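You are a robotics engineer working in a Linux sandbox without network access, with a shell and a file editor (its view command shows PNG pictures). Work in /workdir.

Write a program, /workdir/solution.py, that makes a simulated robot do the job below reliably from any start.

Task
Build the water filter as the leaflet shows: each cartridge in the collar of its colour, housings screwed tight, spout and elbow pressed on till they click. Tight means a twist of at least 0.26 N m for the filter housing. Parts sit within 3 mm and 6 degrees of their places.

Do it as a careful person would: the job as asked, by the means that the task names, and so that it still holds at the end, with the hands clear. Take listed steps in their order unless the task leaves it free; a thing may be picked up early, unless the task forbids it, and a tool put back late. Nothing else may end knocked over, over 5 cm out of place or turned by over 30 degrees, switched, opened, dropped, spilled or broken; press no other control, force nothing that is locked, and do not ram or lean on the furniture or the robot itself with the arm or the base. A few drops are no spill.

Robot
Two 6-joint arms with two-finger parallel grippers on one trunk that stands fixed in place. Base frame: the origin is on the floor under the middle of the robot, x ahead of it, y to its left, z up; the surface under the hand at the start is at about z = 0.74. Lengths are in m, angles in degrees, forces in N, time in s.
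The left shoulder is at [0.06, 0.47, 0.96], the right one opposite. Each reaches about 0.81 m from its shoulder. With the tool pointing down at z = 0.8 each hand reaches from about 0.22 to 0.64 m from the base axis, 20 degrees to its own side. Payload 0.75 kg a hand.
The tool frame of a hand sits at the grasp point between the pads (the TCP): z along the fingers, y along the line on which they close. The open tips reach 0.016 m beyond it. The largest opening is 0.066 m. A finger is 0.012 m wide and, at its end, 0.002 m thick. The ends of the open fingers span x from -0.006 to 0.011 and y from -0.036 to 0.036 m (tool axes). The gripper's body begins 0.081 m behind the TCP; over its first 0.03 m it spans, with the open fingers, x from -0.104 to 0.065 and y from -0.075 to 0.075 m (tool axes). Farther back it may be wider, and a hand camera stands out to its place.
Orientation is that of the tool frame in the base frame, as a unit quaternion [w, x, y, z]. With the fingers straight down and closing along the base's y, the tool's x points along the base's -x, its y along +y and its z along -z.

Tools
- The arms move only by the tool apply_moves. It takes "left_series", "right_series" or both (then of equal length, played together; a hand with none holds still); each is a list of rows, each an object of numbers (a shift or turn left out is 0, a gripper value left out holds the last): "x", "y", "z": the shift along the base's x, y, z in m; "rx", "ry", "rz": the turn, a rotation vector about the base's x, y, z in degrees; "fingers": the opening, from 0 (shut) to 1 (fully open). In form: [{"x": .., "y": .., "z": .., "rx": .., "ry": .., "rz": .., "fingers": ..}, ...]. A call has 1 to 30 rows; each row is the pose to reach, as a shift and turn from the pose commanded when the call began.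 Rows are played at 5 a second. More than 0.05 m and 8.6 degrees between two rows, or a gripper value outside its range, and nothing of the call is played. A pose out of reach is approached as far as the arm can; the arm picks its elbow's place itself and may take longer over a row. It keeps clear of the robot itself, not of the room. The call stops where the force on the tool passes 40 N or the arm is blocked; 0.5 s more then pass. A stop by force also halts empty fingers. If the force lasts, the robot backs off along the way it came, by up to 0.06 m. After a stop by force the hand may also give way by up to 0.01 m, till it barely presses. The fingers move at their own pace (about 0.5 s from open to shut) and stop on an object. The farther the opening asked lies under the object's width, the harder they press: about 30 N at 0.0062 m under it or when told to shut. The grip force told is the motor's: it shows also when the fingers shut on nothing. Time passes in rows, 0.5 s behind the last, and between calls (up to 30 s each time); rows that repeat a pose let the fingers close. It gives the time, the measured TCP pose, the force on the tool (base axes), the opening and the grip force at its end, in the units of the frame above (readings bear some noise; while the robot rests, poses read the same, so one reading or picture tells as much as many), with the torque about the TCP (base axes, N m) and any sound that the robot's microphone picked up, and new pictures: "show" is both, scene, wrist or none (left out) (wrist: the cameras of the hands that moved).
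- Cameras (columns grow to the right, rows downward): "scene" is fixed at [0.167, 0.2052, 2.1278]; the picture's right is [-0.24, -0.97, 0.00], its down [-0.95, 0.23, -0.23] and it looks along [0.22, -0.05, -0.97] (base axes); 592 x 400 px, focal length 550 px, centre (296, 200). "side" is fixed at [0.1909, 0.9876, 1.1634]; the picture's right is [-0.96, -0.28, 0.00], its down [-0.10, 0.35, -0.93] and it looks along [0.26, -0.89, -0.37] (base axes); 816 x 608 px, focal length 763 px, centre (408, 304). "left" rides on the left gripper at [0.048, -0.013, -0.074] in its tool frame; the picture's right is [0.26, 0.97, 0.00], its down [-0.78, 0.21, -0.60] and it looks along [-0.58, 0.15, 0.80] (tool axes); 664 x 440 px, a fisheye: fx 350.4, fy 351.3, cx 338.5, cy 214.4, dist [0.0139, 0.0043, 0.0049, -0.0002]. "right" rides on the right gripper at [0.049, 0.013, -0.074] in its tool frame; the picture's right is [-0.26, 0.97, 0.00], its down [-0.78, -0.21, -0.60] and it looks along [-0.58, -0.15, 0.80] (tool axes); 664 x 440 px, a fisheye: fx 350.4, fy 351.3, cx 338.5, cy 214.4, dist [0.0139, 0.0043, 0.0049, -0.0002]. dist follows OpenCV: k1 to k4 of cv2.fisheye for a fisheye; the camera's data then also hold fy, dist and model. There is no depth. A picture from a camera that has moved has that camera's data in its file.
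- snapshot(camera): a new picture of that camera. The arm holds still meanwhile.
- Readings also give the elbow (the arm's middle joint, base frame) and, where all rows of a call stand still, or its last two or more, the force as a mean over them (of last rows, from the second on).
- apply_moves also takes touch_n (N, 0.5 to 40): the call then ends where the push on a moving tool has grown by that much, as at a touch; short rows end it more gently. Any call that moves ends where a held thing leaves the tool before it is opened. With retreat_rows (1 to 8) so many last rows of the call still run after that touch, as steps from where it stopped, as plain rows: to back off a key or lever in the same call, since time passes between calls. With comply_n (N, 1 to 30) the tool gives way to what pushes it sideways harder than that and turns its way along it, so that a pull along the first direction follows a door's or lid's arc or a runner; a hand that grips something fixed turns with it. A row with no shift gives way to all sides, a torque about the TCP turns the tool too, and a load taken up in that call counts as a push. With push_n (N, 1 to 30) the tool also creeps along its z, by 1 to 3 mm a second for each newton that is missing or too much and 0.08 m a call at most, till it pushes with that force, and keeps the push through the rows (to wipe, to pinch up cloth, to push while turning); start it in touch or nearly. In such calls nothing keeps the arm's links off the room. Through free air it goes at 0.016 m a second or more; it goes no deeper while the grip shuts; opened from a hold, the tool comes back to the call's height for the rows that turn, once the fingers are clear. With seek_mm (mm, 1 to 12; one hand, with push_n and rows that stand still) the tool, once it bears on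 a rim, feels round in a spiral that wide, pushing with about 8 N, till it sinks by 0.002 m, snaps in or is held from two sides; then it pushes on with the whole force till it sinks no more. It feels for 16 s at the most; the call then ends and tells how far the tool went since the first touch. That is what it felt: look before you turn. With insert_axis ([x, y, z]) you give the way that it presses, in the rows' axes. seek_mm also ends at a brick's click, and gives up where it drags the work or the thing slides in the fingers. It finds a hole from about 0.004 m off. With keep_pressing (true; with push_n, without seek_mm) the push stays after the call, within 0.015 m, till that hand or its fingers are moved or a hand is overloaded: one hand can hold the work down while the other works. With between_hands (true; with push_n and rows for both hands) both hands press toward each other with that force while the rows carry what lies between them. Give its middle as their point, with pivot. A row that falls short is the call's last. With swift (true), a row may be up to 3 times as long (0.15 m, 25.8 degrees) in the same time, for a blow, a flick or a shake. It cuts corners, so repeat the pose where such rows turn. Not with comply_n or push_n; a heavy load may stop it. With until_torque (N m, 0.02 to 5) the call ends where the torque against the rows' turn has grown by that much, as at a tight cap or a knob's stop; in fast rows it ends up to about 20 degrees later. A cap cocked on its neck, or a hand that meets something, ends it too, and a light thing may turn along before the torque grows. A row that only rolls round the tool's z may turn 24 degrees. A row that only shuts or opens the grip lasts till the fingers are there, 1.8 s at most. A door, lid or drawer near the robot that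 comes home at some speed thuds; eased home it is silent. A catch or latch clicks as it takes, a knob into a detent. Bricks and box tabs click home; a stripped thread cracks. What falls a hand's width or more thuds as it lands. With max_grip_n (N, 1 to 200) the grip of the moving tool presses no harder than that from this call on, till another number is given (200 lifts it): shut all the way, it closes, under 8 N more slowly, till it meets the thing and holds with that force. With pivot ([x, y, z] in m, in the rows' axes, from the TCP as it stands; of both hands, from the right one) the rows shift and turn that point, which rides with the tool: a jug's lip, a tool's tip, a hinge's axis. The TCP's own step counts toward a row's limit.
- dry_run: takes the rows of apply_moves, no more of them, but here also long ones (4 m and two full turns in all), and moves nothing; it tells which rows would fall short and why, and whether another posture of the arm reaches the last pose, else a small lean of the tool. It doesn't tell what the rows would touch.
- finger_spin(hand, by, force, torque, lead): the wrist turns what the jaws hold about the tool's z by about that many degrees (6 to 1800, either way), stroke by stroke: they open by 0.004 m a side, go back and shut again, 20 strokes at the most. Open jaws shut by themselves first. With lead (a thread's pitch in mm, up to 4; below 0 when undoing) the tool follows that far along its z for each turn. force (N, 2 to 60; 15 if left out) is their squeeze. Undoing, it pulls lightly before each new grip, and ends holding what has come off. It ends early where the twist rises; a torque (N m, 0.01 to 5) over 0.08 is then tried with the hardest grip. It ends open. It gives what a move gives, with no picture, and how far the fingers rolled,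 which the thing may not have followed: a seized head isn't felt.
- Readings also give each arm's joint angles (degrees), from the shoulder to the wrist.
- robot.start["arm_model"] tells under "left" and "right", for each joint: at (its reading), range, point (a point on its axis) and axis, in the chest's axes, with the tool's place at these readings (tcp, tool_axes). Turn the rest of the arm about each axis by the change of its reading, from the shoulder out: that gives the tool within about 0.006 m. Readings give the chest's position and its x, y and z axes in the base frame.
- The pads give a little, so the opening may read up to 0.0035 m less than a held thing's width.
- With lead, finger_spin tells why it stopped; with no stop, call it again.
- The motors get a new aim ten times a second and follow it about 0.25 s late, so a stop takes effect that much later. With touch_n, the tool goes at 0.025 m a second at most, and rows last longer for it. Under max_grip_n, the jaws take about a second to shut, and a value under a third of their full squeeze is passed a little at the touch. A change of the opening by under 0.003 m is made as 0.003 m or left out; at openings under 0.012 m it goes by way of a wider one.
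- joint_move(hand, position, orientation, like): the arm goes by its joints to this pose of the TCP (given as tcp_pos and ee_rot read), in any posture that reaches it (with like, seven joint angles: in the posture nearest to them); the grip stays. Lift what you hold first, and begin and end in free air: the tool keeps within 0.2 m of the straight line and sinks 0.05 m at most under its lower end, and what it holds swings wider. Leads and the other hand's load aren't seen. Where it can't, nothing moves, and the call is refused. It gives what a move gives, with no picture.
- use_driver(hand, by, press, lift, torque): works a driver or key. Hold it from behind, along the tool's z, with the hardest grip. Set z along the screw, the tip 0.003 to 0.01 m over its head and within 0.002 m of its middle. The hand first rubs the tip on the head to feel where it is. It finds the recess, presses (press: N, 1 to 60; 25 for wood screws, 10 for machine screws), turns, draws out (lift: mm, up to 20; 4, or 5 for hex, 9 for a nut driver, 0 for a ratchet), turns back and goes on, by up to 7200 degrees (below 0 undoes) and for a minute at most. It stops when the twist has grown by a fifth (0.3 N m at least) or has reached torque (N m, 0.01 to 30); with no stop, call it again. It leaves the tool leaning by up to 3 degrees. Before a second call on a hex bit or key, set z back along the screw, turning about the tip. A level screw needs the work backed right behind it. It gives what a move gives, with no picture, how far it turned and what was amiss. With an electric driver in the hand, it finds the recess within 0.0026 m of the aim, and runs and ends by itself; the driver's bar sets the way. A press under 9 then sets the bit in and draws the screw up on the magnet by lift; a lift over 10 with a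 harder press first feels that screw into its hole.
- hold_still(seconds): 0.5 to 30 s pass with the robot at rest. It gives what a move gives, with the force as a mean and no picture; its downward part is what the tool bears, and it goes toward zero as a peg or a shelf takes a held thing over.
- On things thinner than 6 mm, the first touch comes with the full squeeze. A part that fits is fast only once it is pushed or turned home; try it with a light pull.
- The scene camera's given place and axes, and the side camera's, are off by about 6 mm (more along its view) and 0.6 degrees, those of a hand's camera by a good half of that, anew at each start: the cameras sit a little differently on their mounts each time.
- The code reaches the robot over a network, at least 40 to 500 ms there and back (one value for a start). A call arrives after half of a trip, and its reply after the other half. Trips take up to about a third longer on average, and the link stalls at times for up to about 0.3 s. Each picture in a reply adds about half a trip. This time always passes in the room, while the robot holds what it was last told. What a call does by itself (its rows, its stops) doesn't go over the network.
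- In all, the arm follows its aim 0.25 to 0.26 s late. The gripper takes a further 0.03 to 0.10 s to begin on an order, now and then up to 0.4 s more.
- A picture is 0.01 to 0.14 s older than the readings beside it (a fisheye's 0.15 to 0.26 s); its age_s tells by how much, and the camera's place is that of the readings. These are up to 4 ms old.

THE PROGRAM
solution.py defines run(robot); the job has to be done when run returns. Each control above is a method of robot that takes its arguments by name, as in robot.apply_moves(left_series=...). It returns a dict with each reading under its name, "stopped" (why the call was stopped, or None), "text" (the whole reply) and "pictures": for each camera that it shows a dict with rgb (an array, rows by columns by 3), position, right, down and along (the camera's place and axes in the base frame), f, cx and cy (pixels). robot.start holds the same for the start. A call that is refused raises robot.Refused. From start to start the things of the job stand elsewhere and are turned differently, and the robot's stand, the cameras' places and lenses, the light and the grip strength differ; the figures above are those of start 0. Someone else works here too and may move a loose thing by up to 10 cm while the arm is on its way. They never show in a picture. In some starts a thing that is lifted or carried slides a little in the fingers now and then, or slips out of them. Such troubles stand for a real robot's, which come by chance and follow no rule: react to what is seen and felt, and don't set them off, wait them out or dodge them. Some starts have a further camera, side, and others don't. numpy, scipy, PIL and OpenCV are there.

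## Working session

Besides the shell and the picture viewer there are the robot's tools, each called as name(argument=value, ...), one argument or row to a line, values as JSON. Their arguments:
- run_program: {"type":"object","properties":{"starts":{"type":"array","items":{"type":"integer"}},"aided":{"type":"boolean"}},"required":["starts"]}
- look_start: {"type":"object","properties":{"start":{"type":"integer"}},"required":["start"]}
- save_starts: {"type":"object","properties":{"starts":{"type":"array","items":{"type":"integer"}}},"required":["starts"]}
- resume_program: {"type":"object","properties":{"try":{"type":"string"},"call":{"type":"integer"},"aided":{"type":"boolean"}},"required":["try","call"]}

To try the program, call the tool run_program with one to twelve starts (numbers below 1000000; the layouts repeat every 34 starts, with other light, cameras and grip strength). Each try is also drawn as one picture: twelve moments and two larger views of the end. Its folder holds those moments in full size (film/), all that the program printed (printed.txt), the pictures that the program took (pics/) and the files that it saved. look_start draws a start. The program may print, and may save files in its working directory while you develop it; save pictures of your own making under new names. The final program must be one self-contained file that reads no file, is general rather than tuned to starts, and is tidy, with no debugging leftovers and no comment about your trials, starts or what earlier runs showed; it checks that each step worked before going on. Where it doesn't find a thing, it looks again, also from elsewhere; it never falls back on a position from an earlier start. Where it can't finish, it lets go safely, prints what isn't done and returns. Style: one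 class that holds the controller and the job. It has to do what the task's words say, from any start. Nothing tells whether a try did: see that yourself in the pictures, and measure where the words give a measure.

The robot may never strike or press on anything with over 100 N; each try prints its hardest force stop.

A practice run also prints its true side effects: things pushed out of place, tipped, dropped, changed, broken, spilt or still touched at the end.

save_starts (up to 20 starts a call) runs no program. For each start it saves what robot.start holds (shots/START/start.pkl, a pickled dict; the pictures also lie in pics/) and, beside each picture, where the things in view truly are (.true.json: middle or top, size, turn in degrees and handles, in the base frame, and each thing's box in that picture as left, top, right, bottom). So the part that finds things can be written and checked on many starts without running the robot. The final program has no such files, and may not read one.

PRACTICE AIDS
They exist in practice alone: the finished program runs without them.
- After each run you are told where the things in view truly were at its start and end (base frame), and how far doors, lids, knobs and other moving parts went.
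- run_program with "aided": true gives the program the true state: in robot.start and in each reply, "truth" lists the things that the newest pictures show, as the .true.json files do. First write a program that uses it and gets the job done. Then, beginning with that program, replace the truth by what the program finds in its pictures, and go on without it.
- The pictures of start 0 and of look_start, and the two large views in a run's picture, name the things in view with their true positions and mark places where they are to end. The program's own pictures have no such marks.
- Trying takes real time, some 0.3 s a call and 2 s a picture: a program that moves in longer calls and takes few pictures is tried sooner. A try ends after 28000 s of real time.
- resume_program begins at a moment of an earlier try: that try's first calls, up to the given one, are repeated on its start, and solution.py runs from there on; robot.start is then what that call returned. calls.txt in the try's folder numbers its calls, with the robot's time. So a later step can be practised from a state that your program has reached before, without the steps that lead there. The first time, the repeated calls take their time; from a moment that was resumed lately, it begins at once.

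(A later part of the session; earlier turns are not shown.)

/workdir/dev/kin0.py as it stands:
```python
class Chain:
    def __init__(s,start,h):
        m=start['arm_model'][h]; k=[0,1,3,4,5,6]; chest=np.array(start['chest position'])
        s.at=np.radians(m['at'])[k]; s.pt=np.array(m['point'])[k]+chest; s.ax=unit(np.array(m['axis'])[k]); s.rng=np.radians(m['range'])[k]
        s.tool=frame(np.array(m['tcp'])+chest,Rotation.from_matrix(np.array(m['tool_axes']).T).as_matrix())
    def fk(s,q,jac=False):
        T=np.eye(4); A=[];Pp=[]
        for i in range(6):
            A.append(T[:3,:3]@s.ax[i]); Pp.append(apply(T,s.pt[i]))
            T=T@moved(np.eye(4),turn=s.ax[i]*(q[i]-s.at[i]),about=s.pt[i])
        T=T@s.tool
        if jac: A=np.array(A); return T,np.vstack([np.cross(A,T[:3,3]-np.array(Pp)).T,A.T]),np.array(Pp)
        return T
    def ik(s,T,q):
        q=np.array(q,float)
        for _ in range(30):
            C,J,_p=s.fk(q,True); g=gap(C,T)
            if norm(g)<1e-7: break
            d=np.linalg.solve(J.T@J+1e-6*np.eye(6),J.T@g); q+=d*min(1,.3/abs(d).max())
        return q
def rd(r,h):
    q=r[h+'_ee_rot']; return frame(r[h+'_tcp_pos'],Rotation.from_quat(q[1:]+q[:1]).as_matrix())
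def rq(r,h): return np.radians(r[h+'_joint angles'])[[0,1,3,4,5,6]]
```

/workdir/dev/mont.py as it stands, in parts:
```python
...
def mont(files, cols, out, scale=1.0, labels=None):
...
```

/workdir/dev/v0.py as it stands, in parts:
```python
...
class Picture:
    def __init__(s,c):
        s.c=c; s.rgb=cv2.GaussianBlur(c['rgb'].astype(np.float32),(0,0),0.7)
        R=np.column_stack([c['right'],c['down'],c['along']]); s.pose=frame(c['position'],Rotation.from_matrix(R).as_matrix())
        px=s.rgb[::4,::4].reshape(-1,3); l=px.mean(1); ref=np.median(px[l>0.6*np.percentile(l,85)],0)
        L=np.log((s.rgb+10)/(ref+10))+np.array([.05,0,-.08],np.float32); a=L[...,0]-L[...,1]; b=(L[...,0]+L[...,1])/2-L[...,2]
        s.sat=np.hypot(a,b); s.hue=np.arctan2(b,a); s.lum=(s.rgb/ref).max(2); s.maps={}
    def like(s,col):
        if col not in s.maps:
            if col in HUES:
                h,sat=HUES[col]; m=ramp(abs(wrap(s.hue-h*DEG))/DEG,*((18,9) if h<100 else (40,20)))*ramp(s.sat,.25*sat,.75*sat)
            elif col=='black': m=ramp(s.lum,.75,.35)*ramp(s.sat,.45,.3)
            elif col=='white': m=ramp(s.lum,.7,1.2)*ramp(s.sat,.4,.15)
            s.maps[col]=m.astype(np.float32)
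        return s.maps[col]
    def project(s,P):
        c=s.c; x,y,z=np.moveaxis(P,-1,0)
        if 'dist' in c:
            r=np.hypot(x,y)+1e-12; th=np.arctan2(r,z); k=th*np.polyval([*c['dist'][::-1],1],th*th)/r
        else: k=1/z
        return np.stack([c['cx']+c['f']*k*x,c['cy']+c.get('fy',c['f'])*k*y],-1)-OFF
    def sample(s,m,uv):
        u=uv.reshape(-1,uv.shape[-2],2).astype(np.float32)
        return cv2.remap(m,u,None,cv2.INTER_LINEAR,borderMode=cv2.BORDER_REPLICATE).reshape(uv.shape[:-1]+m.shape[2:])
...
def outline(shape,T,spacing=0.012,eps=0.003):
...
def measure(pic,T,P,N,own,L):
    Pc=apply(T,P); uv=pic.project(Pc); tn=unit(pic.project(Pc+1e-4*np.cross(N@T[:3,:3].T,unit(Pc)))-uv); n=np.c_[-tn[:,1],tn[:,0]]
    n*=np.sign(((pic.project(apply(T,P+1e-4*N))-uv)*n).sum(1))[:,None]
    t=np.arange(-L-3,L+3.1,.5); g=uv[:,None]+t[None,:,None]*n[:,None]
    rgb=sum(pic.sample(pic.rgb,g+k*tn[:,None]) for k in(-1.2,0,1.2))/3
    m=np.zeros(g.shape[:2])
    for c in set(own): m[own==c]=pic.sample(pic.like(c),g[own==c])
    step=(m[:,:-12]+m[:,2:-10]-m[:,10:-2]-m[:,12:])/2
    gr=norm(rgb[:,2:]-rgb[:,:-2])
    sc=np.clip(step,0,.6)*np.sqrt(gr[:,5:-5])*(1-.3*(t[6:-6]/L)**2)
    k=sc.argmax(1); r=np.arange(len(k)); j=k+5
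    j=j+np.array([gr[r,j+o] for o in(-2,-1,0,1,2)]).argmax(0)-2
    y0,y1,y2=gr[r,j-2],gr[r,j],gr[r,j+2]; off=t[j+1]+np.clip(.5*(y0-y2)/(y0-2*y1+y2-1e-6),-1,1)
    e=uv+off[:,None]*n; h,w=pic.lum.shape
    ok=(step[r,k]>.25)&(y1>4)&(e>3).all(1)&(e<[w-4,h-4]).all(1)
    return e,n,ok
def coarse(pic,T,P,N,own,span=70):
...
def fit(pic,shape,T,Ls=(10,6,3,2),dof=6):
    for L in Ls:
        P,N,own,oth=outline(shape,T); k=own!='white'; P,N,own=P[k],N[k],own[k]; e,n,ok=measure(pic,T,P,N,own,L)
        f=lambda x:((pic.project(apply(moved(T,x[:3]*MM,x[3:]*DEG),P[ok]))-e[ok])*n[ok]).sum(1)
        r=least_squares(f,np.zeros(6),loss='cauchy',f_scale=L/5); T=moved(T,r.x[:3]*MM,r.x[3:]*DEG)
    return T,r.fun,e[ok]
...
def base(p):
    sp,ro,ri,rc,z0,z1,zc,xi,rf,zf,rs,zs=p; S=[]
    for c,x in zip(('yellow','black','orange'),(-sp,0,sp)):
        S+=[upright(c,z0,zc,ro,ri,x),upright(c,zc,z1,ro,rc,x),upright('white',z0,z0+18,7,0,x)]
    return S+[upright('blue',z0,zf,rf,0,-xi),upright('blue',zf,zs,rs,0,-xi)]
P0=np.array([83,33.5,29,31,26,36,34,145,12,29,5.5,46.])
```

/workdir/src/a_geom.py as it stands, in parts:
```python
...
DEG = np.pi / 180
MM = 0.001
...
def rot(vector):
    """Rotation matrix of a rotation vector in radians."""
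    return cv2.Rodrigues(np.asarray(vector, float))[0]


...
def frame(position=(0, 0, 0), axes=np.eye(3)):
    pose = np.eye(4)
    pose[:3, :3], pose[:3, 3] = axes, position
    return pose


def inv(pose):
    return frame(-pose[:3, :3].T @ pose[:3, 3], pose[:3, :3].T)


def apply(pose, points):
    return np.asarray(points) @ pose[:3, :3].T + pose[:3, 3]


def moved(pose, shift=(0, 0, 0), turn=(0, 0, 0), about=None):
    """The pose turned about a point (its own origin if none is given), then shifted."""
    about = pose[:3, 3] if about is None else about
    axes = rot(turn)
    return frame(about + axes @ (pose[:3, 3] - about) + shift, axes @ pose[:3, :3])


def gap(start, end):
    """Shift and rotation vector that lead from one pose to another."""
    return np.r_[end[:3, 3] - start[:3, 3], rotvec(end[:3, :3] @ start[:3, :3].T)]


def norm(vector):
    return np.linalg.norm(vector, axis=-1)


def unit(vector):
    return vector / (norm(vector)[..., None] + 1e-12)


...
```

```bash
cd /workdir; cat > dev/t2.py <<'E'
exec(open('/workdir/dev/v0.py').read()); exec(open('/workdir/dev/kin0.py').read())
d='runs/005_start7/'; log=pickle.load(open(d+'log.pkl','rb')); st=pickle.load(open(d+'start.pkl','rb'))
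print(sum(l[3] for l in log))
h='left'; ch=Chain(st,h)
for i,(n,kw,r,t) in enumerate(log[:70]):
    if 'cmd' in r and h+'_series' in kw:
        g=gap(r['cmd'][h],rd(r,h)); q=rq(r,h); J=ch.fk(q,True)[1]; tau=J.T@np.r_[r[h+'_contact_force'],r[h+'_moment']]
        print(i,(g[:3]/MM).round(1),(g[3:]/DEG).round(1),((q-ch.ik(r['cmd'][h],q))/DEG).round(1),tau.round(2),[k for k in r if k not in st and k not in('cmd',) and 'allow' not in k])
E
python3 dev/t2.py
```

```text
289.8902852535248
0 [-0.8 -0.5  4.9] [-0.7  0.5  0.5] [-0.3 -0.2 -0.8  0.8  1.   0.1] [-0.23 -0.98 -0.61 -0.12  0.17  0.07] []
1 [-0.3 -1.   4.9] [-0.9  0.3  0.3] [-0.3 -0.2 -0.7  0.9  0.8 -0.2] [-0.09 -0.94 -0.98 -0.02 -0.12  0.1 ] ['left_mean force', 'right_mean force']
2 [-0.3 -0.9  4.8] [-0.9  0.3  0.3] [-0.3 -0.2 -0.7  0.9  0.8 -0.2] [ 0.7  -1.04 -1.12  0.35 -0.15  0.09] ['left_mean force', 'right_mean force']
3 [0.6 2.5 5.5] [-0.8 -0.1  0.2] [-0.7 -0.7 -0.2  0.7  0.3 -0.6] [-0.39 -0.62 -0.42 -0.32  0.1  -0.09] []
4 [-1.1  3.2  3. ] [-0.6  0.1  0.1] [-0.6 -0.7  0.3  0.6  0.2 -0.6] [-0.2   0.33  2.05 -0.28  1.19 -0.14] []
5 [-2.3  3.5  1.3] [-0.3  0.4  0.1] [-0.6 -0.6  0.5  0.5  0.3 -0.5] [ 0.04  0.42  2.57 -0.2   1.5  -0.15] []
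6 [-1.7  3.4  1.8] [-0.6  0.5 -0.1] [-0.7 -0.6  0.4  0.7  0.3 -0.8] [-0.24  0.38  2.83 -0.34  1.72 -0.13] []
7 [-1.9  3.8  1.8] [-0.4  0.4 -0.1] [-0.6 -0.6  0.5  0.5  0.2 -0.8] [-0.42  0.4   2.98 -0.44  1.8  -0.11] []
8 [-0.9  3.6  1.5] [-0.6  0.4 -0. ] [-0.7 -0.5  0.4  0.7  0.1 -1. ] [-0.08  0.4   2.7  -0.27  1.65 -0.08] []
9 [-0.9  3.5  1.6] [-0.6  0.4 -0. ] [-0.7 -0.5  0.4  0.7  0.1 -0.9] [-0.35  0.66  2.92 -0.39  1.65 -0.1 ] ['left_mean force', 'right_mean force']
10 [-0.8  3.4  1.7] [-0.6  0.4 -0. ] [-0.7 -0.5  0.3  0.7  0.1 -0.9] [ 0.15  0.55  2.55 -0.18  1.45 -0.15] ['left_mean force', 'right_mean force']
11 [-1.8 -0.7  0.7] [-0.5  0.7 -0.1] [-0.2  0.  -0.2  0.8  0.6 -0.4] [-0.11  0.11 -0.4  -0.03 -0.24 -0.07] []
12 [-2.2 -3.6 -1.5] [-0.4  1.   0. ] [ 0.1  0.5 -0.4  0.8  0.6 -0. ] [ 0.26 -0.1  -2.37  0.31 -1.57  0.13] []
13 [-1.1 -2.4 -2.4] [-0.6  1.5 -0. ] [-0.3  0.8 -0.6  1.3  0.8 -0.4] [-0.16  0.19 -2.89  0.17 -2.05  0.13] []
14 [-1.2 -2.6 -2. ] [-0.5  1.3  0.1] [-0.1  0.7 -0.6  1.1  0.7 -0.2] [ 0.46 -0.28 -2.99  0.44 -1.9   0.15] []
15 [-1.5 -2.2 -2.5] [-0.5  1.2  0.2] [-0.1  0.6 -0.3  1.   0.5 -0. ] [ 0.23  0.13 -2.52  0.28 -1.76  0.12] []
16 [-1.6 -3.  -2.1] [-0.6  1.5 -0.2] [-0.1  0.8 -0.8  1.1  1.  -0.5] [ 0.14 -0.05 -2.35  0.21 -1.62  0.12] []
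17 [-0.9 -2.8 -2.6] [-0.6  1.1 -0. ] [-0.1  0.7 -0.4  1.1  0.5 -0.4] [ 0.4  -0.03 -2.73  0.32 -1.82  0.08] []
18 [-1.  -3.4 -2.4] [-0.6  1.3  0.1] [-0.1  0.9 -0.8  1.2  0.9 -0.3] [ 0.2  -0.23 -2.91  0.24 -1.89  0.1 ] []
19 [-1.  -3.7 -2.6] [-0.6  1.2  0.2] [ 0.   0.8 -0.6  1.2  0.7 -0.1] [ 0.09  0.24 -2.55  0.2  -1.82  0.12] []
20 [-1.2 -2.9 -1.8] [-0.8  1.2  0.2] [-0.2  0.6 -0.5  1.2  0.6 -0.2] [ 0.01 -0.29 -2.89  0.15 -1.77  0.17] []
21 [-1.2 -2.7 -1.8] [-0.8  1.1  0.2] [-0.2  0.5 -0.4  1.2  0.5 -0.2] [ 0.42 -0.18 -2.97  0.31 -1.91  0.1 ] ['left_mean force', 'right_mean force']
22 [-2.   2.7  1.6] [-0.5  0.3 -0.3] [-0.4 -0.6  0.5  0.4  0.1 -0.7] [-0.01  0.49  2.61 -0.27  1.53 -0.12] []
23 [-2.   2.4  1.8] [-0.4  0.4 -0.2] [-0.4 -0.5  0.4  0.5  0.2 -0.7] [-0.11  0.9   3.09 -0.33  1.68 -0.12] ['left_mean force', 'right_mean force']
24 [-1.9  2.3  1.8] [-0.4  0.4 -0.2] [-0.4 -0.5  0.4  0.5  0.2 -0.7] [-0.04  0.14  2.53 -0.27  1.65 -0.13] ['left_mean force', 'right_mean force']
25 [-1.1 -4.2 -4.5] [-0.5  1.6  0.1] [ 0.   1.1 -0.7  1.2  0.8 -0.1] [ 0.06 -0.14 -2.87  0.12 -1.9   0.1 ] []
26 [-1.4 -3.9 -4.2] [-0.7  1.4  0.1] [ 0.   0.9 -0.4  1.2  0.5 -0.1] [ 0.26  0.16 -2.63  0.23 -1.83  0.08] ['left_mean force', 'right_mean force']
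27 [-1.4 -3.9 -4.2] [-0.6  1.4  0.1] [ 0.   0.9 -0.4  1.2  0.5 -0.1] [ 0.49 -0.18 -3.18  0.34 -2.04  0.1 ] ['left_mean force', 'right_mean force']
28 [-2.2  3.2 -0.7] [-0.5  0.4 -0. ] [-0.6 -0.4  0.6  0.6  0.  -0.7] [ 0.06  0.38  2.6  -0.16  1.56 -0.15] []
29 [-1.9  2.8 -0.5] [-0.5  0.6  0.1] [-0.6 -0.3  0.5  0.6  0.1 -0.6] [-0.18  0.49  2.78 -0.22  1.6  -0.09] ['left_mean force', 'right_mean force']
32 [-1.2  3.2  1. ] [-0.3  1.  -0.5] [-0.6 -0.6  0.4  1.5 -0.  -1.9] [-0.94  0.22  2.93  0.12  2.06 -0.04] ['left_mean force', 'right_mean force']
34 [-1.1  4.5 -3.5] [ 0.5  0.1 -0.6] [-0.1 -0.4  1.2 -0.1 -0.6 -0.6] [-0.85  0.96  2.74 -0.09  1.53 -0.08] ['left_mean force', 'right_mean force']
36 [-3.1 -0.9 -2.7] [ 1.  -0.3 -0.3] [ 0.9  0.4  0.  -1.8  0.5  1.7] [ 0.54  0.06 -2.67 -0.14 -1.34 -0.04] ['left_mean force', 'right_mean force']
38 [-5.3  1.4  0.3] [ 1.3 -0.6 -0.3] [ 0.8 -0.7  0.7 -1.8  0.   1.1] [ 0.75  0.58  2.78 -0.18  1.7  -0.14] ['left_mean force', 'right_mean force']
40 [-1.9 -1.2 -3.6] [1.6 0.6 0.7] [ 1.   0.4 -0.3 -3.1 -0.2  3.9] [-0.57  0.46 -2.31  0.19 -1.37  0.01] ['left_mean force', 'right_mean force']
42 [ 1.4  3.  -1.3] [2.  0.3 0.6] [ 0.3  0.5 -1.1 -3.2  2.4  2.9] [-0.39  0.77 -2.1  -0.2  -1.13 -0.05] ['left_mean force', 'right_mean force']
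44 [-4.2  1.5  0.9] [1.7 0.3 0.4] [ 0.7 -0.3 -0.2 -2.1  1.   2.2] [ 0.79  0.65  2.84 -0.12  1.75  0.05] ['left_mean force', 'right_mean force']
46 [-1.9 -0.8 -6.5] [2.  1.  0.6] [ 0.7  0.5 -0.4 -2.5 -0.1  2.9] [-1.14  0.33 -2.49  0.38 -1.71  0.05] ['left_mean force', 'right_mean force']
48 [-0.5  1.5  3.3] [ 0.8 -0.6  0.1] [ 0.4 -0.2 -0.2 -0.7  1.1  0.3] [-0.3  -0.75 -0.22 -0.09  0.13  0.01] ['left_mean force', 'right_mean force']
50 [-0.9 -0.9 -0.9] [ 0.6 -0.   0.1] [ 0.5  0.4 -0.3 -0.8  0.5  0.9] [ 0.51  0.2  -2.09  0.18 -1.47  0.08] ['left_mean force', 'right_mean force']
52 [-0.1  6.4 -0.3] [ 0.2 -0.2  0.3] [-0.2 -0.7  1.2 -0.6 -0.2  0.5] [-1.22 -0.03  2.18  0.11  1.48 -0.  ] ['left_mean force', 'right_mean force']
54 [-4.1  2.2 -0.1] [-0.5  1.   0.2] [-0.2 -0.6  0.9  1.   0.1 -0.2] [0.17 0.76 3.   0.11 2.   0.14] ['left_mean force', 'right_mean force']
56 [-1.3 -1.7 -3.4] [-0.1  2.2 -0.1] [-0.1  1.4 -1.4  1.   2.  -0.1] [-0.04 -0.22 -1.35  0.12 -0.96  0.09] ['left_mean force', 'right_mean force']
58 [-2.1 -2.2 -4. ] [ 0.6  2.9 -0.3] [ 0.   1.9 -2.1  0.6  3.2  0.2] [ 0.26  0.19 -1.37  0.38 -1.12  0.15] ['left_mean force', 'right_mean force']
60 [-0.7  4.  -1. ] [1.2 2.2 0.4] [-0.4  1.4 -2.2  0.4  3.3  0. ] [-0.39  1.2   3.64 -0.11  2.52  0.12] ['left_mean force', 'right_mean force']
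62 [-0.5 -0.8 -4.4] [ 1.6  2.5 -0.4] [ 0.5  1.7 -2.1 -2.1  2.8  2.4] [-0.68  0.12 -2.6   0.27 -1.67  0.07] ['left_mean force', 'right_mean force']
64 [-1.9  1.6 -3.3] [ 2.   2.1 -0.3] [ 0.   2.4 -3.9 -0.1  4.3 -0.3] [ 0.08  1.81  3.88  0.08  2.97 -0.12] ['left_mean force', 'right_mean force']
66 [-5.2 -1.9 -6.6] [ 2.2  2.5 -0.6] [ 0.8  1.4 -1.8 -2.6  2.9  3. ] [-0.01  0.73 -2.23  0.35 -1.61  0.02] ['left_mean force', 'right_mean force']
68 [-4.9 -0.7  0.9] [ 1.5  2.  -0.7] [ 0.5  0.9 -1.8 -0.9  3.3  1. ] [ 1.35  0.85  3.22  0.05  2.04 -0.11] ['left_mean force', 'right_mean force']
```

```bash
cd /workdir; cat > dev/t3.py <<'E'
exec(open('/workdir/dev/v0.py').read()); exec(open('/workdir/dev/kin0.py').read())
out={}
for d in ('runs/005_start2/','runs/005_start7/','runs/005_start10/','runs/004_start0/'):
  for f in sorted(glob.glob(d+'v*pkl')):
    if any(k in f for k in('side','scene','leaf','fin')): continue
    c=pickle.load(open(f,'rb')); t=[t for t in c['truth'] if t['name']=='filter base'][0]
    W=frame([*t['centre'][:2],.74],rot(t['yaw']*DEG*Z))
    pic=Picture(c); T=inv(pic.pose)@W; S=base(P0)
    P,N,own,_=outline(S,T); k=(own!='white'); T=coarse(pic,T,P[k],N[k],own[k],45); T,r,e=fit(pic,S,T)
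    out[f]=(T,W,len(r),np.median(abs(r)))
pickle.dump(out,open('dev/fits.pkl','wb'))
print([(v[2],float(v[3].round(2))) for v in out.values()])
E
time python3 dev/t3.py
cat > dev/t4.py <<'E'
exec(open('/workdir/dev/v0.py').read()); exec(open('/workdir/dev/kin0.py').read())
F=pickle.load(open('dev/fits.pkl','rb')); p=P0.copy(); Ts={f:v[0] for f,v in F.items() if v[2]>150}
names='sp,ro,ri,rc,z0,z1,zc,xi,rf,zf,rs,zs,bias,cx,cy,f'.split(','); ex=np.zeros(4)
def dP(P,own):
    sp,ro,ri,rc,z0,z1,zc,xi,rf,zf,rs,zs=p; D=np.zeros((12,len(P),3))
    cx=np.select([own=='yellow',own=='orange',own=='blue'],[-sp,sp,-xi],0); Q=P/MM-cx[:,None]*X; r=norm(Q[:,:2]); u=unit(Q*[1,1,0]); bl=own=='blue'
    D[0,:,0]=(own=='orange')*1.-(own=='yellow'); D[7,:,0]=-1.*bl
    for i in(1,2,3,8,10): k=(abs(r-p[i])<1e-4)&(bl==(i>7)); D[i,k]=u[k]
    for i in(5,6,9,11): D[i,(abs(Q[:,2]-p[i])<1e-4)&(bl==(i>7)),2]=1
    return D*MM
for it in range(4):
    H=np.eye(16)*1; g=np.zeros(16); allr=[]
    for f,T in Ts.items():
        c=pickle.load(open(f,'rb')); c['cx']+=ex[1]; c['cy']+=ex[2]; c['f']+=ex[3]; c['fy']+=ex[3]; pic=Picture(c)
        dark=cv2.dilate(cv2.morphologyEx((pic.lum<.5).astype(np.uint8),cv2.MORPH_OPEN,np.ones((25,25),np.uint8)),np.ones((25,25),np.uint8)).astype(np.float32)
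        P,N,own,oth=outline(base(p),T); k=own!='white'; P,N,own=P[k],N[k],own[k]; e,n,ok=measure(pic,T,P,N,own,3); ok&=pic.sample(dark,e)==0
        P,own,e,n=P[ok],own[ok],e[ok],n[ok]
        res=lambda T,P:((pic.project(apply(T,P))-e)*n).sum(1)+ex[0]
        r=res(T,P); A=np.array([(res(moved(T,x[:3]*MM,x[3:]*DEG),P)-r)/.01 for x in np.eye(6)*.01]).T
        Bm=np.array([(res(T,P+d*.01)-r)/.01 for d in dP(P,own)]+[np.ones(len(r)),n[:,0],n[:,1],((e-[338,214])*n).sum(1)/350]).T
        w=1/(1+(r/.6)**2); Ai=np.linalg.inv(A.T*w@A); Bp=Bm-A@Ai@(A.T*w@Bm)
        H+=Bp.T*w@Bp; g+=Bp.T*w@r; F[f]=(*F[f][:4],Ai@(A.T*w@r),Ai@(A.T*w@Bm)); allr+=list(r)
    H[0,0]+=1e9
    d=-np.linalg.solve(H,g); p+=d[:12]; ex+=d[12:]
    for f in Ts: x=-F[f][4]-F[f][5]@d; Ts[f]=moved(Ts[f],x[:3]*MM,x[3:]*DEG)
    print(np.median(np.abs(allr)),dict(zip(names,np.r_[p,ex].round(2).tolist())))
pickle.dump({f:(Ts[f],F[f][1]) for f in Ts},open('dev/fits2.pkl','wb'))
E
time python3 dev/t4.py
```

```text
[(390, 0.39), (383, 0.34), (376, 0.36), (378, 0.19), (259, 0.15), (232, 0.21), (310, 0.13), (391, 0.17), (238, 0.24), (303, 0.26), (374, 0.42), (339, 0.17), (321, 0.29), (314, 0.23), (307, 0.22), (309, 0.24), (456, 0.26), (417, 0.25), (360, 0.25), (292, 0.21), (291, 0.24), (357, 0.34), (321, 0.26), (261, 0.27), (303, 0.3), (350, 0.3), (363, 0.14), (407, 0.24), (372, 0.34), (404, 0.19), (398, 0.36), (360, 0.37), (344, 0.41), (340, 0.35), (303, 0.32), (315, 0.36), (311, 0.36), (365, 0.32), (238, 0.18), (315, 0.16), (273, 0.16), (309, 0.15), (347, 0.21), (425, 0.28), (338, 0.32), (377, 0.26), (363, 0.35), (360, 0.2), (238, 0.18), (217, 0.23), (283, 0.16), (392, 0.2), (238, 0.21), (301, 0.22), (377, 0.39), (315, 0.19), (327, 0.29), (320, 0.27), (311, 0.23), (311, 0.25), (458, 0.21), (389, 0.22), (363, 0.22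), (317, 0.27), (309, 0.2), (372, 0.26), (305, 0.22), (247, 0.26), (289, 0.25), (320, 0.28), (356, 0.18), (383, 0.25), (354, 0.31), (397, 0.17), (357, 0.34), (371, 0.34), (319, 0.35), (300, 0.33), (299, 0.25), (283, 0.28), (271, 0.27), (336, 0.22), (223, 0.15), (299, 0.18), (259, 0.16), (297, 0.14), (319, 0.18), (401, 0.21), (387, 0.32), (379, 0.22), (375, 0.32), (374, 0.23), (258, 0.18), (225, 0.23), (290, 0.21), (370, 0.23), (241, 0.24), (304, 0.2), (371, 0.35), (313, 0.23), (328, 0.29), (311, 0.29), (318, 0.3), (290, 0.26), (400, 0.21), (354, 0.23), (301, 0.33), (372, 0.18), (371, 0.26), (342, 0.19), (304, 0.23), (411, 0.29), (287, 0.29), (293, 0.22), (336, 0.3), (431, 0.19), (377, 0.16), (359, 0.25), (312, 0.27), (364, 0.27), (302, 0.24), (274, 0.37), (354, 0.39), (294, 0.38), (202, 0.14), (222, 0.22), (194, 0.13), (315, 0.19), (169, 0.22), (221, 0.14), (371, 0.2), (295, 0.18), (339, 0.21), (517, 0.38), (483, 0.48), (484, 0.53), (501, 0.55), (342, 0.2), (294, 0.21), (292, 0.25), (316, 0.48)]
0.24857217073003537 {'sp': 83.0, 'ro': 33.56, 'ri': 28.65, 'rc': 31.06, 'z0': 26.0, 'z1': 37.01, 'zc': 35.36, 'xi': 144.72, 'rf': 12.14, 'zf': 29.54, 'rs': 6.05, 'zs': 45.29, 'bias': -0.38, 'cx': 0.12, 'cy': -0.1, 'f': 1.17}
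0.16389485454148933 {'sp': 83.0, 'ro': 33.56, 'ri': 28.58, 'rc': 31.56, 'z0': 26.0, 'z1': 37.24, 'zc': 35.74, 'xi': 144.69, 'rf': 12.18, 'zf': 29.56, 'rs': 6.19, 'zs': 45.0, 'bias': -0.45, 'cx': 0.32, 'cy': -0.13, 'f': 1.06}
0.13545828312475458 {'sp': 83.0, 'ro': 33.55, 'ri': 28.58, 'rc': 31.56, 'z0': 26.0, 'z1': 37.29, 'zc': 35.85, 'xi': 144.69, 'rf': 12.19, 'zf': 29.52, 'rs': 6.22, 'zs': 44.87, 'bias': -0.45, 'cx': 0.34, 'cy': -0.15, 'f': 0.86}
0.133570161416254 {'sp': 83.0, 'ro': 33.54, 'ri': 28.58, 'rc': 31.56, 'z0': 26.0, 'z1': 37.31, 'zc': 35.89, 'xi': 144.7, 'rf': 12.19, 'zf': 29.5, 'rs': 6.22, 'zs': 44.81, 'bias': -0.45, 'cx': 0.33, 'cy': -0.09, 'f': 0.77}
real	1m37.146s
user	1m34.161s
sys	0m0.341s

real	0m34.208s
user	0m32.550s
sys	0m0.824s
```

```bash
cd /workdir; python3 - <<'E'
s=open('dev/v0.py').read()
s=s.replace("s.maps={}","s.maps={}; s.lin=cv2.GaussianBlur((c['rgb'].astype(np.float32)/255)**2.2*255,(0,0),0.7)")
s=s.replace("rgb=sum(pic.sample(pic.rgb,","rgb=sum(pic.sample(pic.lin,").replace("(y1>4)","(y1>2)")
s=s.replace("P0=np.array([83,33.5,29,31,26,36,34,145,12,29,5.5,46.])","P0=np.array([83,33.4,28.8,31.3,26,37,35.5,144.7,12,29.3,6,44.8])")
open('dev/v0.py','w').write(s)
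E
sed -i 's/for it in range(4)/for it in range(3)/' dev/t4.py; python3 dev/t4.py | tail -1
cat > dev/t5.py <<'E'
exec(open('/workdir/dev/v0.py').read()); exec(open('/workdir/dev/kin0.py').read())
F=pickle.load(open('dev/fits2.pkl','rb'))
import sys
for d in ('runs/005_start2/','runs/005_start7/','runs/005_start10/'):
  st=pickle.load(open(d+'start.pkl','rb')); log=pickle.load(open(d+'log.pkl','rb'))
  for h in('left','right'):
    ch=Chain(st,h); D=[]
    for f,(T,W) in F.items():
        if f.startswith(d) and h in f:
            c=pickle.load(open(f,'rb')); cam=frame(c['position'],Rotation.from_matrix(np.column_stack([c['right'],c['down'],c['along']])).as_matrix())
            tl=rd(c['state'],h); D.append((ch.ik(tl,rq(c['state'],h)),inv(tl)@cam,T,W))
    def res(x,mode):
        out=[]
        for q,M,T,W in D:
            Tt,J,Pp=ch.fk(q,True); 
            tau=np.array([sum(m*np.cross(P-Pp[i],-Z)@J[3:,i] for j,m,P in((1,.8,(Pp[1]+Pp[2])/2),(2,.7,Pp[3]),(4,.75,Pp[5])) if j>=i) for i in range(6)])*9.81
            dq=x[:6].copy(); dq[1:5]+=x[12:16]*tau[1:5]
            T=T.copy(); T[:3,3]=(T[:3,3]+T[:3,2]*.026)*(1+x[16]/100)-T[:3,2]*.026
            g=gap(ch.fk(q+dq*DEG),moved(W,x[17:20]*MM,x[20]*DEG*Z)@inv(T)@inv(moved(M,x[6:9]*MM,x[9:12]*DEG)))
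            out.append(g/[MM,MM,MM,DEG,DEG,DEG])
        return np.array(out)
    for mode in(0,1):
        sig=np.r_[[3]*6,[3]*3,[.35]*3,[1e-4+mode*1.]*4,1,.3,.3,3,.3]
        r=least_squares(lambda x:np.r_[(res(x,mode)/[.5,.5,.5,.15,.15,.15]).ravel(),x/sig],np.zeros(21),loss='soft_l1'); R=res(r.x,mode)
        print(d[9:],h,'rms',R.std(0),'d',r.x[:6],'m',r.x[6:12],'c',r.x[12:16],'s',r.x[16:])
E
python3 dev/t5.py
```

```text
0.1149804578584574 {'sp': 83.0, 'ro': 33.45, 'ri': 28.72, 'rc': 31.82, 'z0': 26.0, 'z1': 37.54, 'zc': 36.1, 'xi': 144.72, 'rf': 12.13, 'zf': 29.49, 'rs': 6.14, 'zs': 44.7, 'bias': -0.03, 'cx': 0.26, 'cy': 0.32, 'f': 1.21}
start2/ left rms [0.59 0.46 0.47 0.13 0.17 0.05] d [-0.54 -0.   -0.3   1.17  0.34  1.3 ] m [ 3.66  0.82 -1.73 -0.4  -0.37 -0.03] c [ 0.  0. -0. -0.] s [-1.53  0.19 -0.19  2.14  0.06]
start2/ left rms [0.6  0.43 0.42 0.11 0.16 0.05] d [-0.54  0.01 -1.43  1.18  0.41  1.27] m [ 3.6   0.9  -2.42 -0.41 -0.36 -0.03] c [-0.    0.31 -0.36 -0.42] s [-1.59  0.11 -0.11  2.97  0.05]
start2/ right rms [0.28 0.31 0.53 0.1  0.13 0.05] d [ 0.8   0.07 -0.29 -1.57 -0.68 -3.35] m [-1.18  1.38  5.71 -0.02 -0.   -0.05] c [ 0.  0. -0.  0.] s [-1.6   0.06  0.11  1.55 -0.19]
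start2/ right rms [0.23 0.29 0.45 0.11 0.14 0.05] d [ 0.78  0.01 -1.54 -1.54 -0.68 -3.4 ] m [-1.11  1.4   5.62 -0.02  0.01 -0.05] c [ 0.01  0.35 -0.08 -0.1 ] s [-1.59  0.01  0.03  1.47 -0.18]
start7/ left rms [0.82 0.45 0.6  0.14 0.19 0.06] d [-0.36  0.22 -0.25  0.19  1.64 -1.03] m [-0.35 -0.25 -5.12 -0.29 -0.23  0.02] c [-0.  0. -0. -0.] s [-1.17 -1.89  0.36  0.44  0.73]
start7/ left rms [0.93 0.45 0.54 0.14 0.19 0.05] d [-0.45  0.77 -0.85  0.17  1.68 -1.02] m [-0.52 -0.14 -5.17 -0.28 -0.22  0.02] c [-0.05  0.11 -0.4  -0.34] s [-1.2  -0.55  0.27 -0.01  0.82]
start7/ right rms [0.48 0.47 0.8  0.21 0.17 0.08] d [-0.73 -0.17 -0.14  1.76  1.05  1.43] m [ 3.46  0.96 -4.26 -0.08 -0.68  0.01] c [ 0.  0. -0.  0.] s [-1.4  -0.03 -0.    1.06 -0.47]
start7/ right rms [0.48 0.42 0.75 0.2  0.18 0.08] d [-0.74 -0.   -1.71  1.78  1.09  1.37] m [ 3.38  0.93 -4.31 -0.08 -0.68  0.02] c [-0.02  0.42 -0.31 -0.25] s [-1.55 -0.06 -0.06  1.1  -0.45]
start10/ left rms [1.02 0.31 0.65 0.13 0.24 0.09] d [-1.43  0.28 -0.47  2.19  2.27 -1.18] m [ 8.61 -0.29 -5.93 -0.27 -0.27  0.01] c [-0.  0. -0.  0.] s [-1.44 -0.54  0.35 -0.83  1.07]
start10/ left rms [1.05 0.3  0.56 0.12 0.23 0.08] d [-1.43  0.74 -1.36  2.15  2.29 -1.11] m [ 8.49 -0.3  -6.56 -0.25 -0.25  0.01] c [-0.05  0.21 -0.68 -0.19] s [-1.54 -0.22  0.15 -0.52  1.13]
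start10/ right rms [0.74 0.61 0.58 0.22 0.31 0.07] d [-2.08  0.03 -0.06  4.45  1.12 -0.97] m [ 1.19  0.77 -1.08 -0.31 -0.31 -0.02] c [ 0.  0. -0. -0.] s [-2.07 -0.03 -0.    1.12 -0.21]
start10/ right rms [0.81 0.68 0.6  0.11 0.16 0.07] d [-2.05  0.12 -0.86  4.43  1.35 -0.91] m [ 1.26  0.73 -3.91 -0.33 -0.3  -0.02] c [ 0.01  0.13 -1.54 -0.45] s [-2.1  -0.04 -0.02  3.95 -0.23]
```

```bash
cd /workdir; python3 - <<'E'
import pickle,glob,cv2,numpy as np,sys
sys.path.insert(0,'dev'); from mont import mont
fs=sorted(glob.glob('runs/005_start2/v*left_fin.pkl'))
ims=[((pickle.load(open(f,'rb'))['rgb'][...,::-1]/255.)**.55*255).astype(np.uint8) for f in [fs[i] for i in(0,2,3,4)]]
mont([i[60:400,100:560] for i in ims],2,'dev/a.png',1.7)
E
```

```text
(no output)
```

View /workdir/dev/a.png

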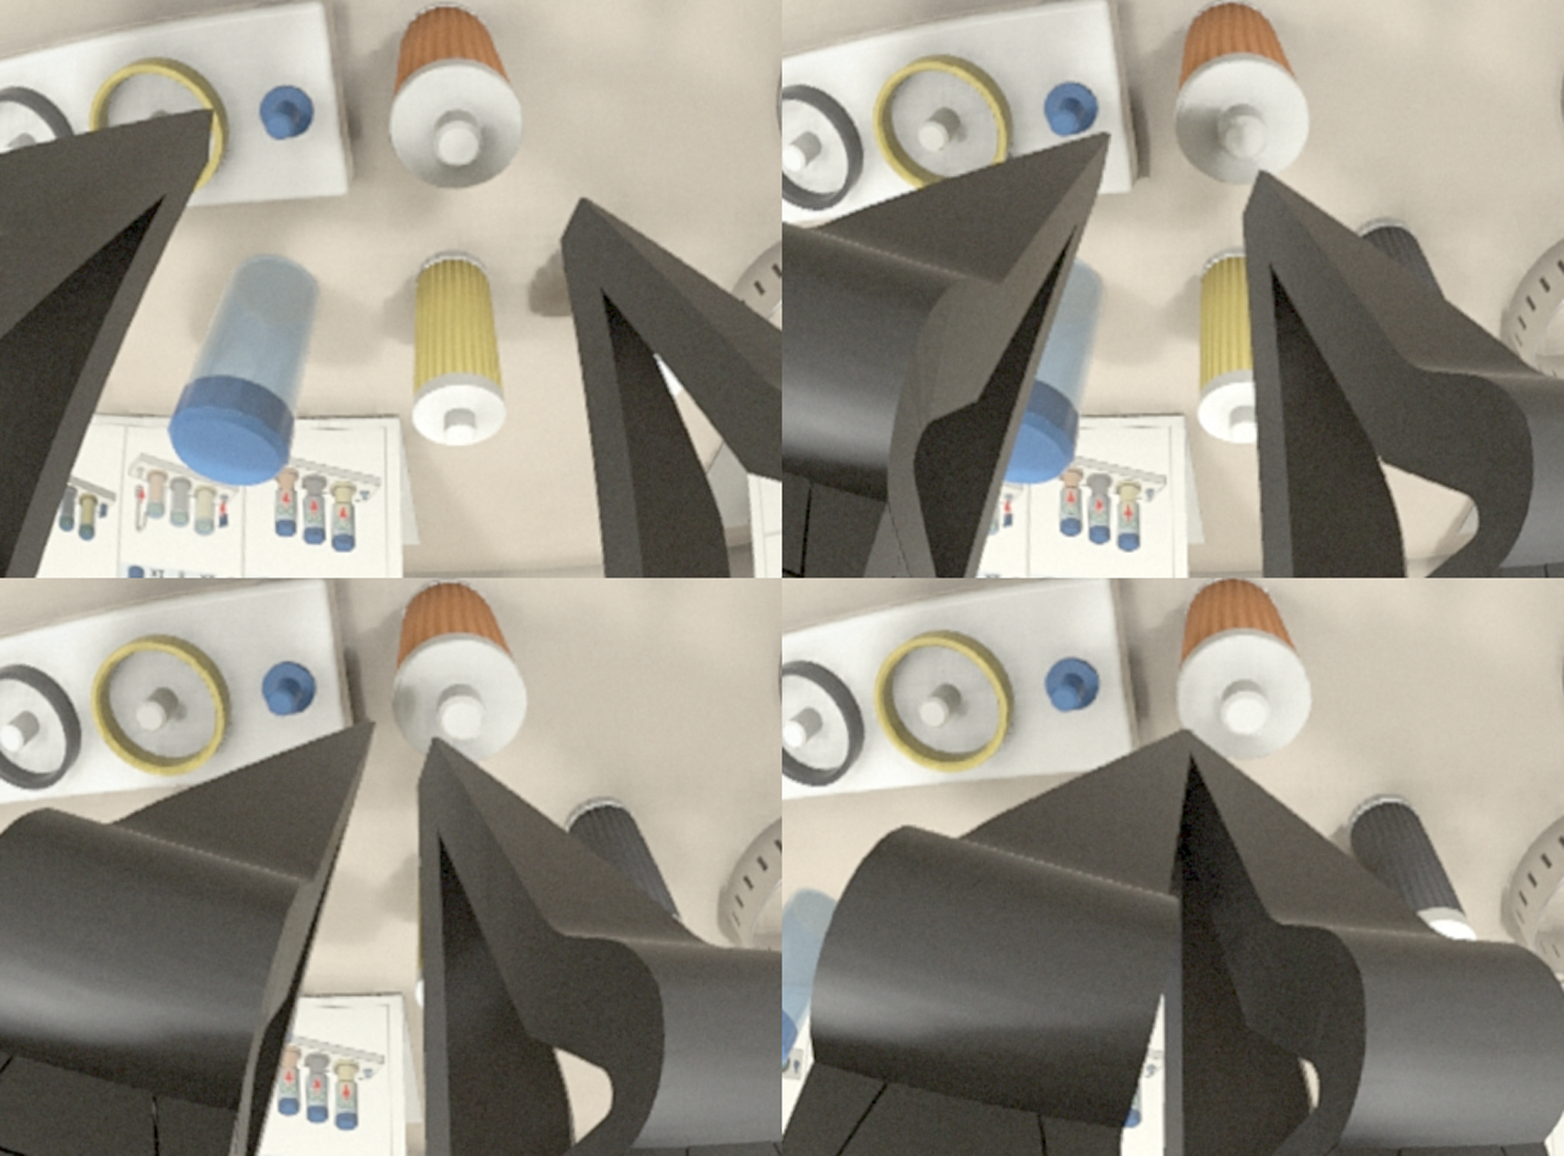

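```bash
cd /workdir; cat > dev/t6.py <<'E'
exec(open('/workdir/dev/v0.py').read()); exec(open('/workdir/dev/kin0.py').read())
fs=sorted(glob.glob('runs/005_start2/v*left_fin.pkl')); c=pickle.load(open(fs[0],'rb')); pic=Picture(c)
M=inv(rd(c['state'],'left'))@pic.pose; print(M.round(4).tolist()); M=moved(M,np.array([3.6,.9,-2])*MM)
O={'A':[(1,66,584,198),(1,26,478,171),(1,10,433,160),(-1,66,213,109),(-1,26,327,132),(-1,10,372,144)],
'B':[(1,66,561,240),(1,26,461,215),(1,10,419,207),(-1,66,208,160)],
'K':[(1,26,628,368),(1,10,560,355),(1,0,495,342),(-1,26,220,281),(-1,10,313,302),(-1,0,397,322)],
'K2':[(1,26,748,372),(1,10,695,362),(1,0,641,360),(-1,10,120,245),(-1,0,186,260)],
'N':[(-1,0,120,248),(-1,10,45,231),(1,0,735,366)],
'H':[(1,66,602,288),(1,26,489,262),(1,10,439,251),(-1,66,163,196),(-1,26,294,228)]}
for k,o in O.items():
    o=np.array(o,float); uv=(o[:,2:]+.5)/1.7-.5+[100,60]
    r=least_squares(lambda p:(pic.project(apply(inv(M),np.c_[o[:,0]*0+p[0],o[:,0]*(p[1]+o[:,1]/2),o[:,0]*0+p[2]]*MM))-uv).ravel(),[0,0,0.])
    print(k,r.x,np.abs(r.fun).max())
E
python3 dev/t6.py
```

```text
[[0.2552, -0.7757, -0.5771, 0.0492], [0.9669, 0.2047, 0.1524, -0.0135], [-0.0001, -0.5969, 0.8023, -0.0736], [0.0, 0.0, 0.0, 1.0]]
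A [ 6.82  1.61 21.87] 5.970565238883069
B [-2.36  0.71 19.68] 6.054140895372683
K [ 19.02   5.89 -37.42] 9.389354571313163
K2 [ 17.08  24.95 -33.13] 8.990778342134831
N [ 23.41  28.51 -40.52] 6.719894892603875
H [0.05 3.36 2.1 ] 7.138134188431735
```

```bash
cd /workdir; cat >> dev/t6.py <<'E'
M0=inv(rd(c['state'],'left'))@pic.pose
def res(x):
    M=moved(M0,x[:3]*MM,x[3:6]*DEG); out=[]; V=x[6:].reshape(-1,3)
    for p,o in zip(V,O.values()):
        o=np.array(o,float); uv=(o[:,2:]+.5)/1.7-.5+[100,60]
        out+=list((pic.project(apply(inv(M),np.c_[o[:,0]*0+p[0],o[:,0]*(p[1]+o[:,1]/2),o[:,0]*0+p[2]]*MM))-uv).ravel())
    return np.r_[out,V[0,2]-16,V[0,0]+V[1,0],x[3:6]/1]
r=least_squares(res,np.zeros(24),loss='soft_l1'); print(r.x.reshape(-1,3),r.fun)
E
python3 dev/t6.py | tail -12
```

```text
K2 [ 17.08  24.95 -33.13] 8.990778342134831
N [ 23.41  28.51 -40.52] 6.719894892603875
H [0.05 3.36 2.1 ] 7.138134188431735
[[ -1.28   3.23  -1.44]
 [  0.45   0.     0.05]
 [  5.     0.35  16.  ]
 [ -5.     0.33  16.47]
 [ 19.52   3.93 -42.9 ]
 [ 17.06  21.   -38.14]
 [ 23.39  23.3  -45.82]
 [ -0.88   1.92  -2.71]] [-0.96 -0.24  0.53 -0.53  0.83 -0.6  -0.54  0.36 -0.18  1.04  0.67  0.2  -0.14  0.05  0.1   0.58 -0.18 -0.55 -0.16 -0.14  6.98 -0.43 -3.12 -1.68  0.15 -0.53 -0.96  1.94  7.99  3.26 -1.73 -0.38  0.47
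  0.27 -2.67  0.06  4.82 -3.19  4.05  1.23 -1.48 -0.08 -0.62 -0.93  4.57  0.03  0.18  2.95  0.35  0.7  -0.61  0.8  -0.8   0.68  0.28 -1.97 -0.36 -4.39  0.   -0.    0.45  0.    0.05]
```

```bash
cd /workdir; cat > dev/t7.py <<'E'
exec(open('/workdir/dev/v0.py').read()); exec(open('/workdir/dev/kin0.py').read())
import sys; sys.path.insert(0,'dev'); from mont import mont
G=[]
for s in range(34):
    d=pickle.load(open(f'shots/{s}/start.pkl','rb'))
    for h in('left','right'): G.append([(d['pictures'][h],rd(d,h),d[h+'_grip_width'])])
for d in('2','7','10'):
    for h in('left','right'):
        cs=[pickle.load(open(f,'rb')) for f in sorted(glob.glob(f'runs/005_start{d}/v*{h}_fin.pkl'))[:3]]
        G.append([(c,rd(c['state'],h),c['state'][h+'_grip_width']) for c in cs])
V=np.array([[5,1.3,16],[17,21,-38],[5,.3,16],[-5,.3,16.4],[-22,4.5,-45.]])
LINES=[(0,1,.03,.8,24),(2,3,.15,.85,8),(3,4,.03,.9,24)]
def pts(V,w):
    P=[];Tn=[]
    for sg in(1,-1):
        U=(V*MM+Y*w/2)*[1,sg,1]
        for a,b,t0,t1,n in LINES: P.append(U[a]+np.linspace(t0,t1,n)[:,None]*(U[b]-U[a])); Tn.append(np.tile((U[b]-U[a])*sg*(1 if a==0 else -1),(n,1)))
    return np.vstack(P),np.vstack(Tn)
mounts=[None]*len(G)
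for it,L in enumerate((12,6,3,2)):
    obs=[]; ims=[]
    for gi,g in enumerate(G):
        for c,tl,w in g:
            pic=Picture(c); M0=inv(tl)@pic.pose; P,Tn=pts(V,w); N=unit(np.cross(P-M0[:3,3],Tn)); 
            if N[0,2]<0: N=-N
            if mounts[gi] is None:
                s=np.arange(-12,12.1,1.)*MM; D=np.stack(np.meshgrid(s,s,s),-1).reshape(-1,1,3); m=cv2.GaussianBlur(pic.like('black'),(0,0),3)
                sc=sum(-sg*pic.sample(m,pic.project(apply(inv(M0),P+sg*N*MM-D))).sum(1) for sg in(-1,1)); mounts[gi]=np.r_[D[sc.argmax(),0]/MM,0,0,0]
            T=inv(moved(M0,mounts[gi][:3]*MM,mounts[gi][3:]*DEG)); e,n,ok=measure(pic,T,P,N,np.array(['black']*len(P)),L)
            pic.rgb=pic.lin=pic.maps=pic.hue=pic.sat=pic.lum=None; obs.append((gi,pic,M0,w,e,n,ok))
            if gi%9==0:
                im=c['rgb'][...,::-1].copy(); [cv2.circle(im,tuple(u.round().astype(int).tolist()),1,(0,255,0),-1) for u in pic.project(apply(T,P))[ok]]; ims.append(im)
    for _ in range(3):
        H=np.zeros((15+6*len(G),)*2); b=np.zeros(len(H)); allr=[]
        for gi,pic,M0,w,e,n,ok in obs:
            f=lambda x:((pic.project(apply(inv(moved(M0,x[15:18]*MM,x[18:]*DEG)),pts(x[:15].reshape(5,3),w)[0]))-e)*n).sum(1)[ok]
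            x=np.r_[V.ravel(),mounts[gi]]; r=f(x); J=np.array([(f(x+d)-r)/.001 for d in np.eye(21)*.001]).T; wt=1/(1+(r/(L/5))**2); ix=np.r_[:15,15+6*gi:21+6*gi]
            H[np.ix_(ix,ix)]+=J.T*wt@J; b[ix]+=J.T*wt@r; allr+=list(r)
        pr=np.r_[np.zeros(15),np.tile(1/np.array([3.5]*3+[.33]*3)**2,len(G))]; x=np.r_[V.ravel(),np.ravel(mounts)]
        x-=np.linalg.solve(H+np.diag(pr+np.r_[np.ones(15)*.3,np.zeros(6*len(G))]),b+pr*x); V=x[:15].reshape(5,3); mounts=list(x[15:].reshape(-1,6))
    print(np.median(np.abs(allr)),V.round(2).tolist(),np.mean(mounts,0),np.std(mounts,0),np.abs(mounts).max(0))
print(np.array(mounts)[[4,5,14,15,20,21]],np.array(mounts[-6:])); mont(ims,3,'dev/a.png',.6)
E
time python3 dev/t7.py
```

```text
0.13742124885933804 [[8.06, 1.82, 17.76], [18.55, 23.09, -33.32], [10.02, -0.0, 16.83], [-1.58, -0.13, 16.75], [-22.78, 5.71, -42.88]] [-0.04 -0.17 -0.03 -0.09  0.   -0.04] [2.81 2.27 3.44 0.19 0.15 0.2 ] [7.65 5.96 9.58 0.44 0.51 0.62]
0.10687613590469386 [[7.98, 1.92, 18.0], [18.03, 22.35, -31.07], [11.7, 0.04, 16.87], [-1.57, -0.11, 16.75], [-22.93, 5.8, -42.76]] [-0.02 -0.16 -0.02 -0.1   0.   -0.03] [2.84 2.27 3.45 0.19 0.14 0.17] [7.79 6.14 9.57 0.44 0.47 0.55]
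0.0933728348635691 [[7.99, 2.08, 17.81], [17.67, 21.82, -29.51], [13.36, 0.06, 16.88], [-1.58, -0.1, 16.78], [-23.13, 5.86, -43.23]] [-0.02 -0.15 -0.01 -0.1   0.   -0.03] [2.84 2.28 3.45 0.18 0.13 0.17] [7.79 6.14 9.61 0.45 0.44 0.51]
0.09057888086945189 [[8.05, 2.31, 17.44], [17.49, 21.51, -28.65], [14.71, 0.06, 16.9], [-1.61, -0.09, 16.81], [-23.43, 5.95, -44.04]] [-0.02 -0.15  0.01 -0.09 -0.   -0.02] [2.83 2.28 3.45 0.18 0.12 0.16] [7.78 6.11 9.59 0.42 0.42 0.49]
[[ 2.25  2.   -0.19 -0.33 -0.16  0.01]
 [-2.42  1.57  6.22 -0.07  0.1   0.05]
 [-0.74  0.65 -3.31 -0.15 -0.1   0.18]
 [ 3.09  1.28 -3.63  0.02 -0.42  0.1 ]
 [ 7.22  0.1  -5.38 -0.29  0.04  0.15]
 [ 0.34  1.4  -2.32 -0.3  -0.09 -0.03]] [[ 2.13  2.5  -0.58 -0.22  0.16  0.2 ]
 [-2.37  0.68  5.23 -0.26  0.22 -0.11]
 [-0.71 -0.03 -3.27 -0.42 -0.04 -0.03]
 [ 2.97  1.69 -3.9   0.05 -0.31  0.18]
 [ 7.78  0.44 -5.57 -0.27  0.12  0.09]
 [ 0.06  1.37 -2.36 -0.3  -0.04 -0.06]]
real	0m37.748s
user	0m30.756s
sys	0m3.934s
```

```bash
cd /workdir; cat > dev/t8.py <<'E'
exec(open('/workdir/dev/v0.py').read())
F=pickle.load(open('dev/fits2.pkl','rb'))
for d in('start2/','start7/','start10/'):
  for h in('left','right'):
    o=[]
    for f,(T,W) in F.items():
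        if d in f and h in f:
            pic=Picture(pickle.load(open(f,'rb'))); P=np.array([[x,y,.026] for x in(-.125,-.041,.041,.125) for y in(-.033,.033)]); v=pic.sample(pic.rgb,pic.project(apply(T,P))); v=np.median(v[v.mean(1)>100],0)
            P=np.array([[x,y,0] for x in np.linspace(-.2,.2,15) for y in(-.08,.08,-.12)]); t=pic.sample(pic.rgb,pic.project(apply(T,P))); t=np.median(t[t.mean(1)>100],0)
            o.append([v[1],np.log(v[0]/v[1]),np.log(v[1]/v[2]),t[1],np.log(t[0]/t[1]),np.log(t[1]/t[2])])
    print(d,h,np.min(o,0),np.median(o,0),np.max(o,0))
E
python3 dev/t8.py; python3 - <<'E'
import cv2,json,sys,numpy as np
sys.path.insert(0,'/workdir/dev'); from mont import mont
best={}
for s in range(34):
  for cam in('side','right','left'):
    for t in json.load(open(f'/workdir/shots/{s}/pics/000_{cam}.true.json'))['things']:
        if 'box' in t and t['name']=='swivel spout': b=t['box']; best[s,cam]=((b[2]-b[0])*(b[3]-b[1]),b)
ims=[]
for (s,cam),(a,b) in sorted(best.items(),key=lambda k:-k[1][0]):
    if cam=='side' or s in(2,4,11,19,27,24,25,32,10,12):
        im=cv2.imread(f'/workdir/shots/{s}/pics/000_{cam}.png'); c=cv2.getRectSubPix(im,(200,150),((b[0]+b[2])/2,(b[1]+b[3])/2))
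        if (c.max(2)<70).mean()<.25: c=cv2.resize(c,None,fx=2,fy=2,interpolation=cv2.INTER_CUBIC); cv2.putText(c,f'{s}{cam}',(4,16),0,.55,(0,255,255),2); ims.append(c)
mont(ims[:16],4,'/workdir/dev/a.png')
E
```

```text
start2/ left [207.75  -0.02   0.01 156.25   0.04   0.12] [235.21  -0.01   0.04 176.46   0.07   0.15] [254.13   0.01   0.07 188.47   0.1    0.19]
start2/ right [209.78   0.     0.04 161.97   0.08   0.15] [230.24   0.     0.05 173.1    0.09   0.17] [251.94   0.02   0.07 188.39   0.09   0.19]
start7/ left [147.14   0.05   0.07 119.11   0.12   0.16] [189.44   0.06   0.09 133.76   0.14   0.18] [235.05   0.12   0.11 171.4    0.16   0.21]
start7/ right [177.89   0.06   0.09 125.82   0.13   0.17] [191.66   0.07   0.1  139.92   0.14   0.19] [212.6    0.08   0.12 153.28   0.16   0.2 ]
start10/ left [178.73   0.03   0.04 131.79   0.08   0.12] [214.7    0.03   0.05 145.09   0.1    0.14] [241.71   0.04   0.06 173.28   0.11   0.15]
start10/ right [161.08   0.02   0.04 130.41   0.08   0.11] [202.46   0.03   0.05 143.64   0.1    0.14] [229.     0.04   0.06 174.35   0.12   0.16]
```

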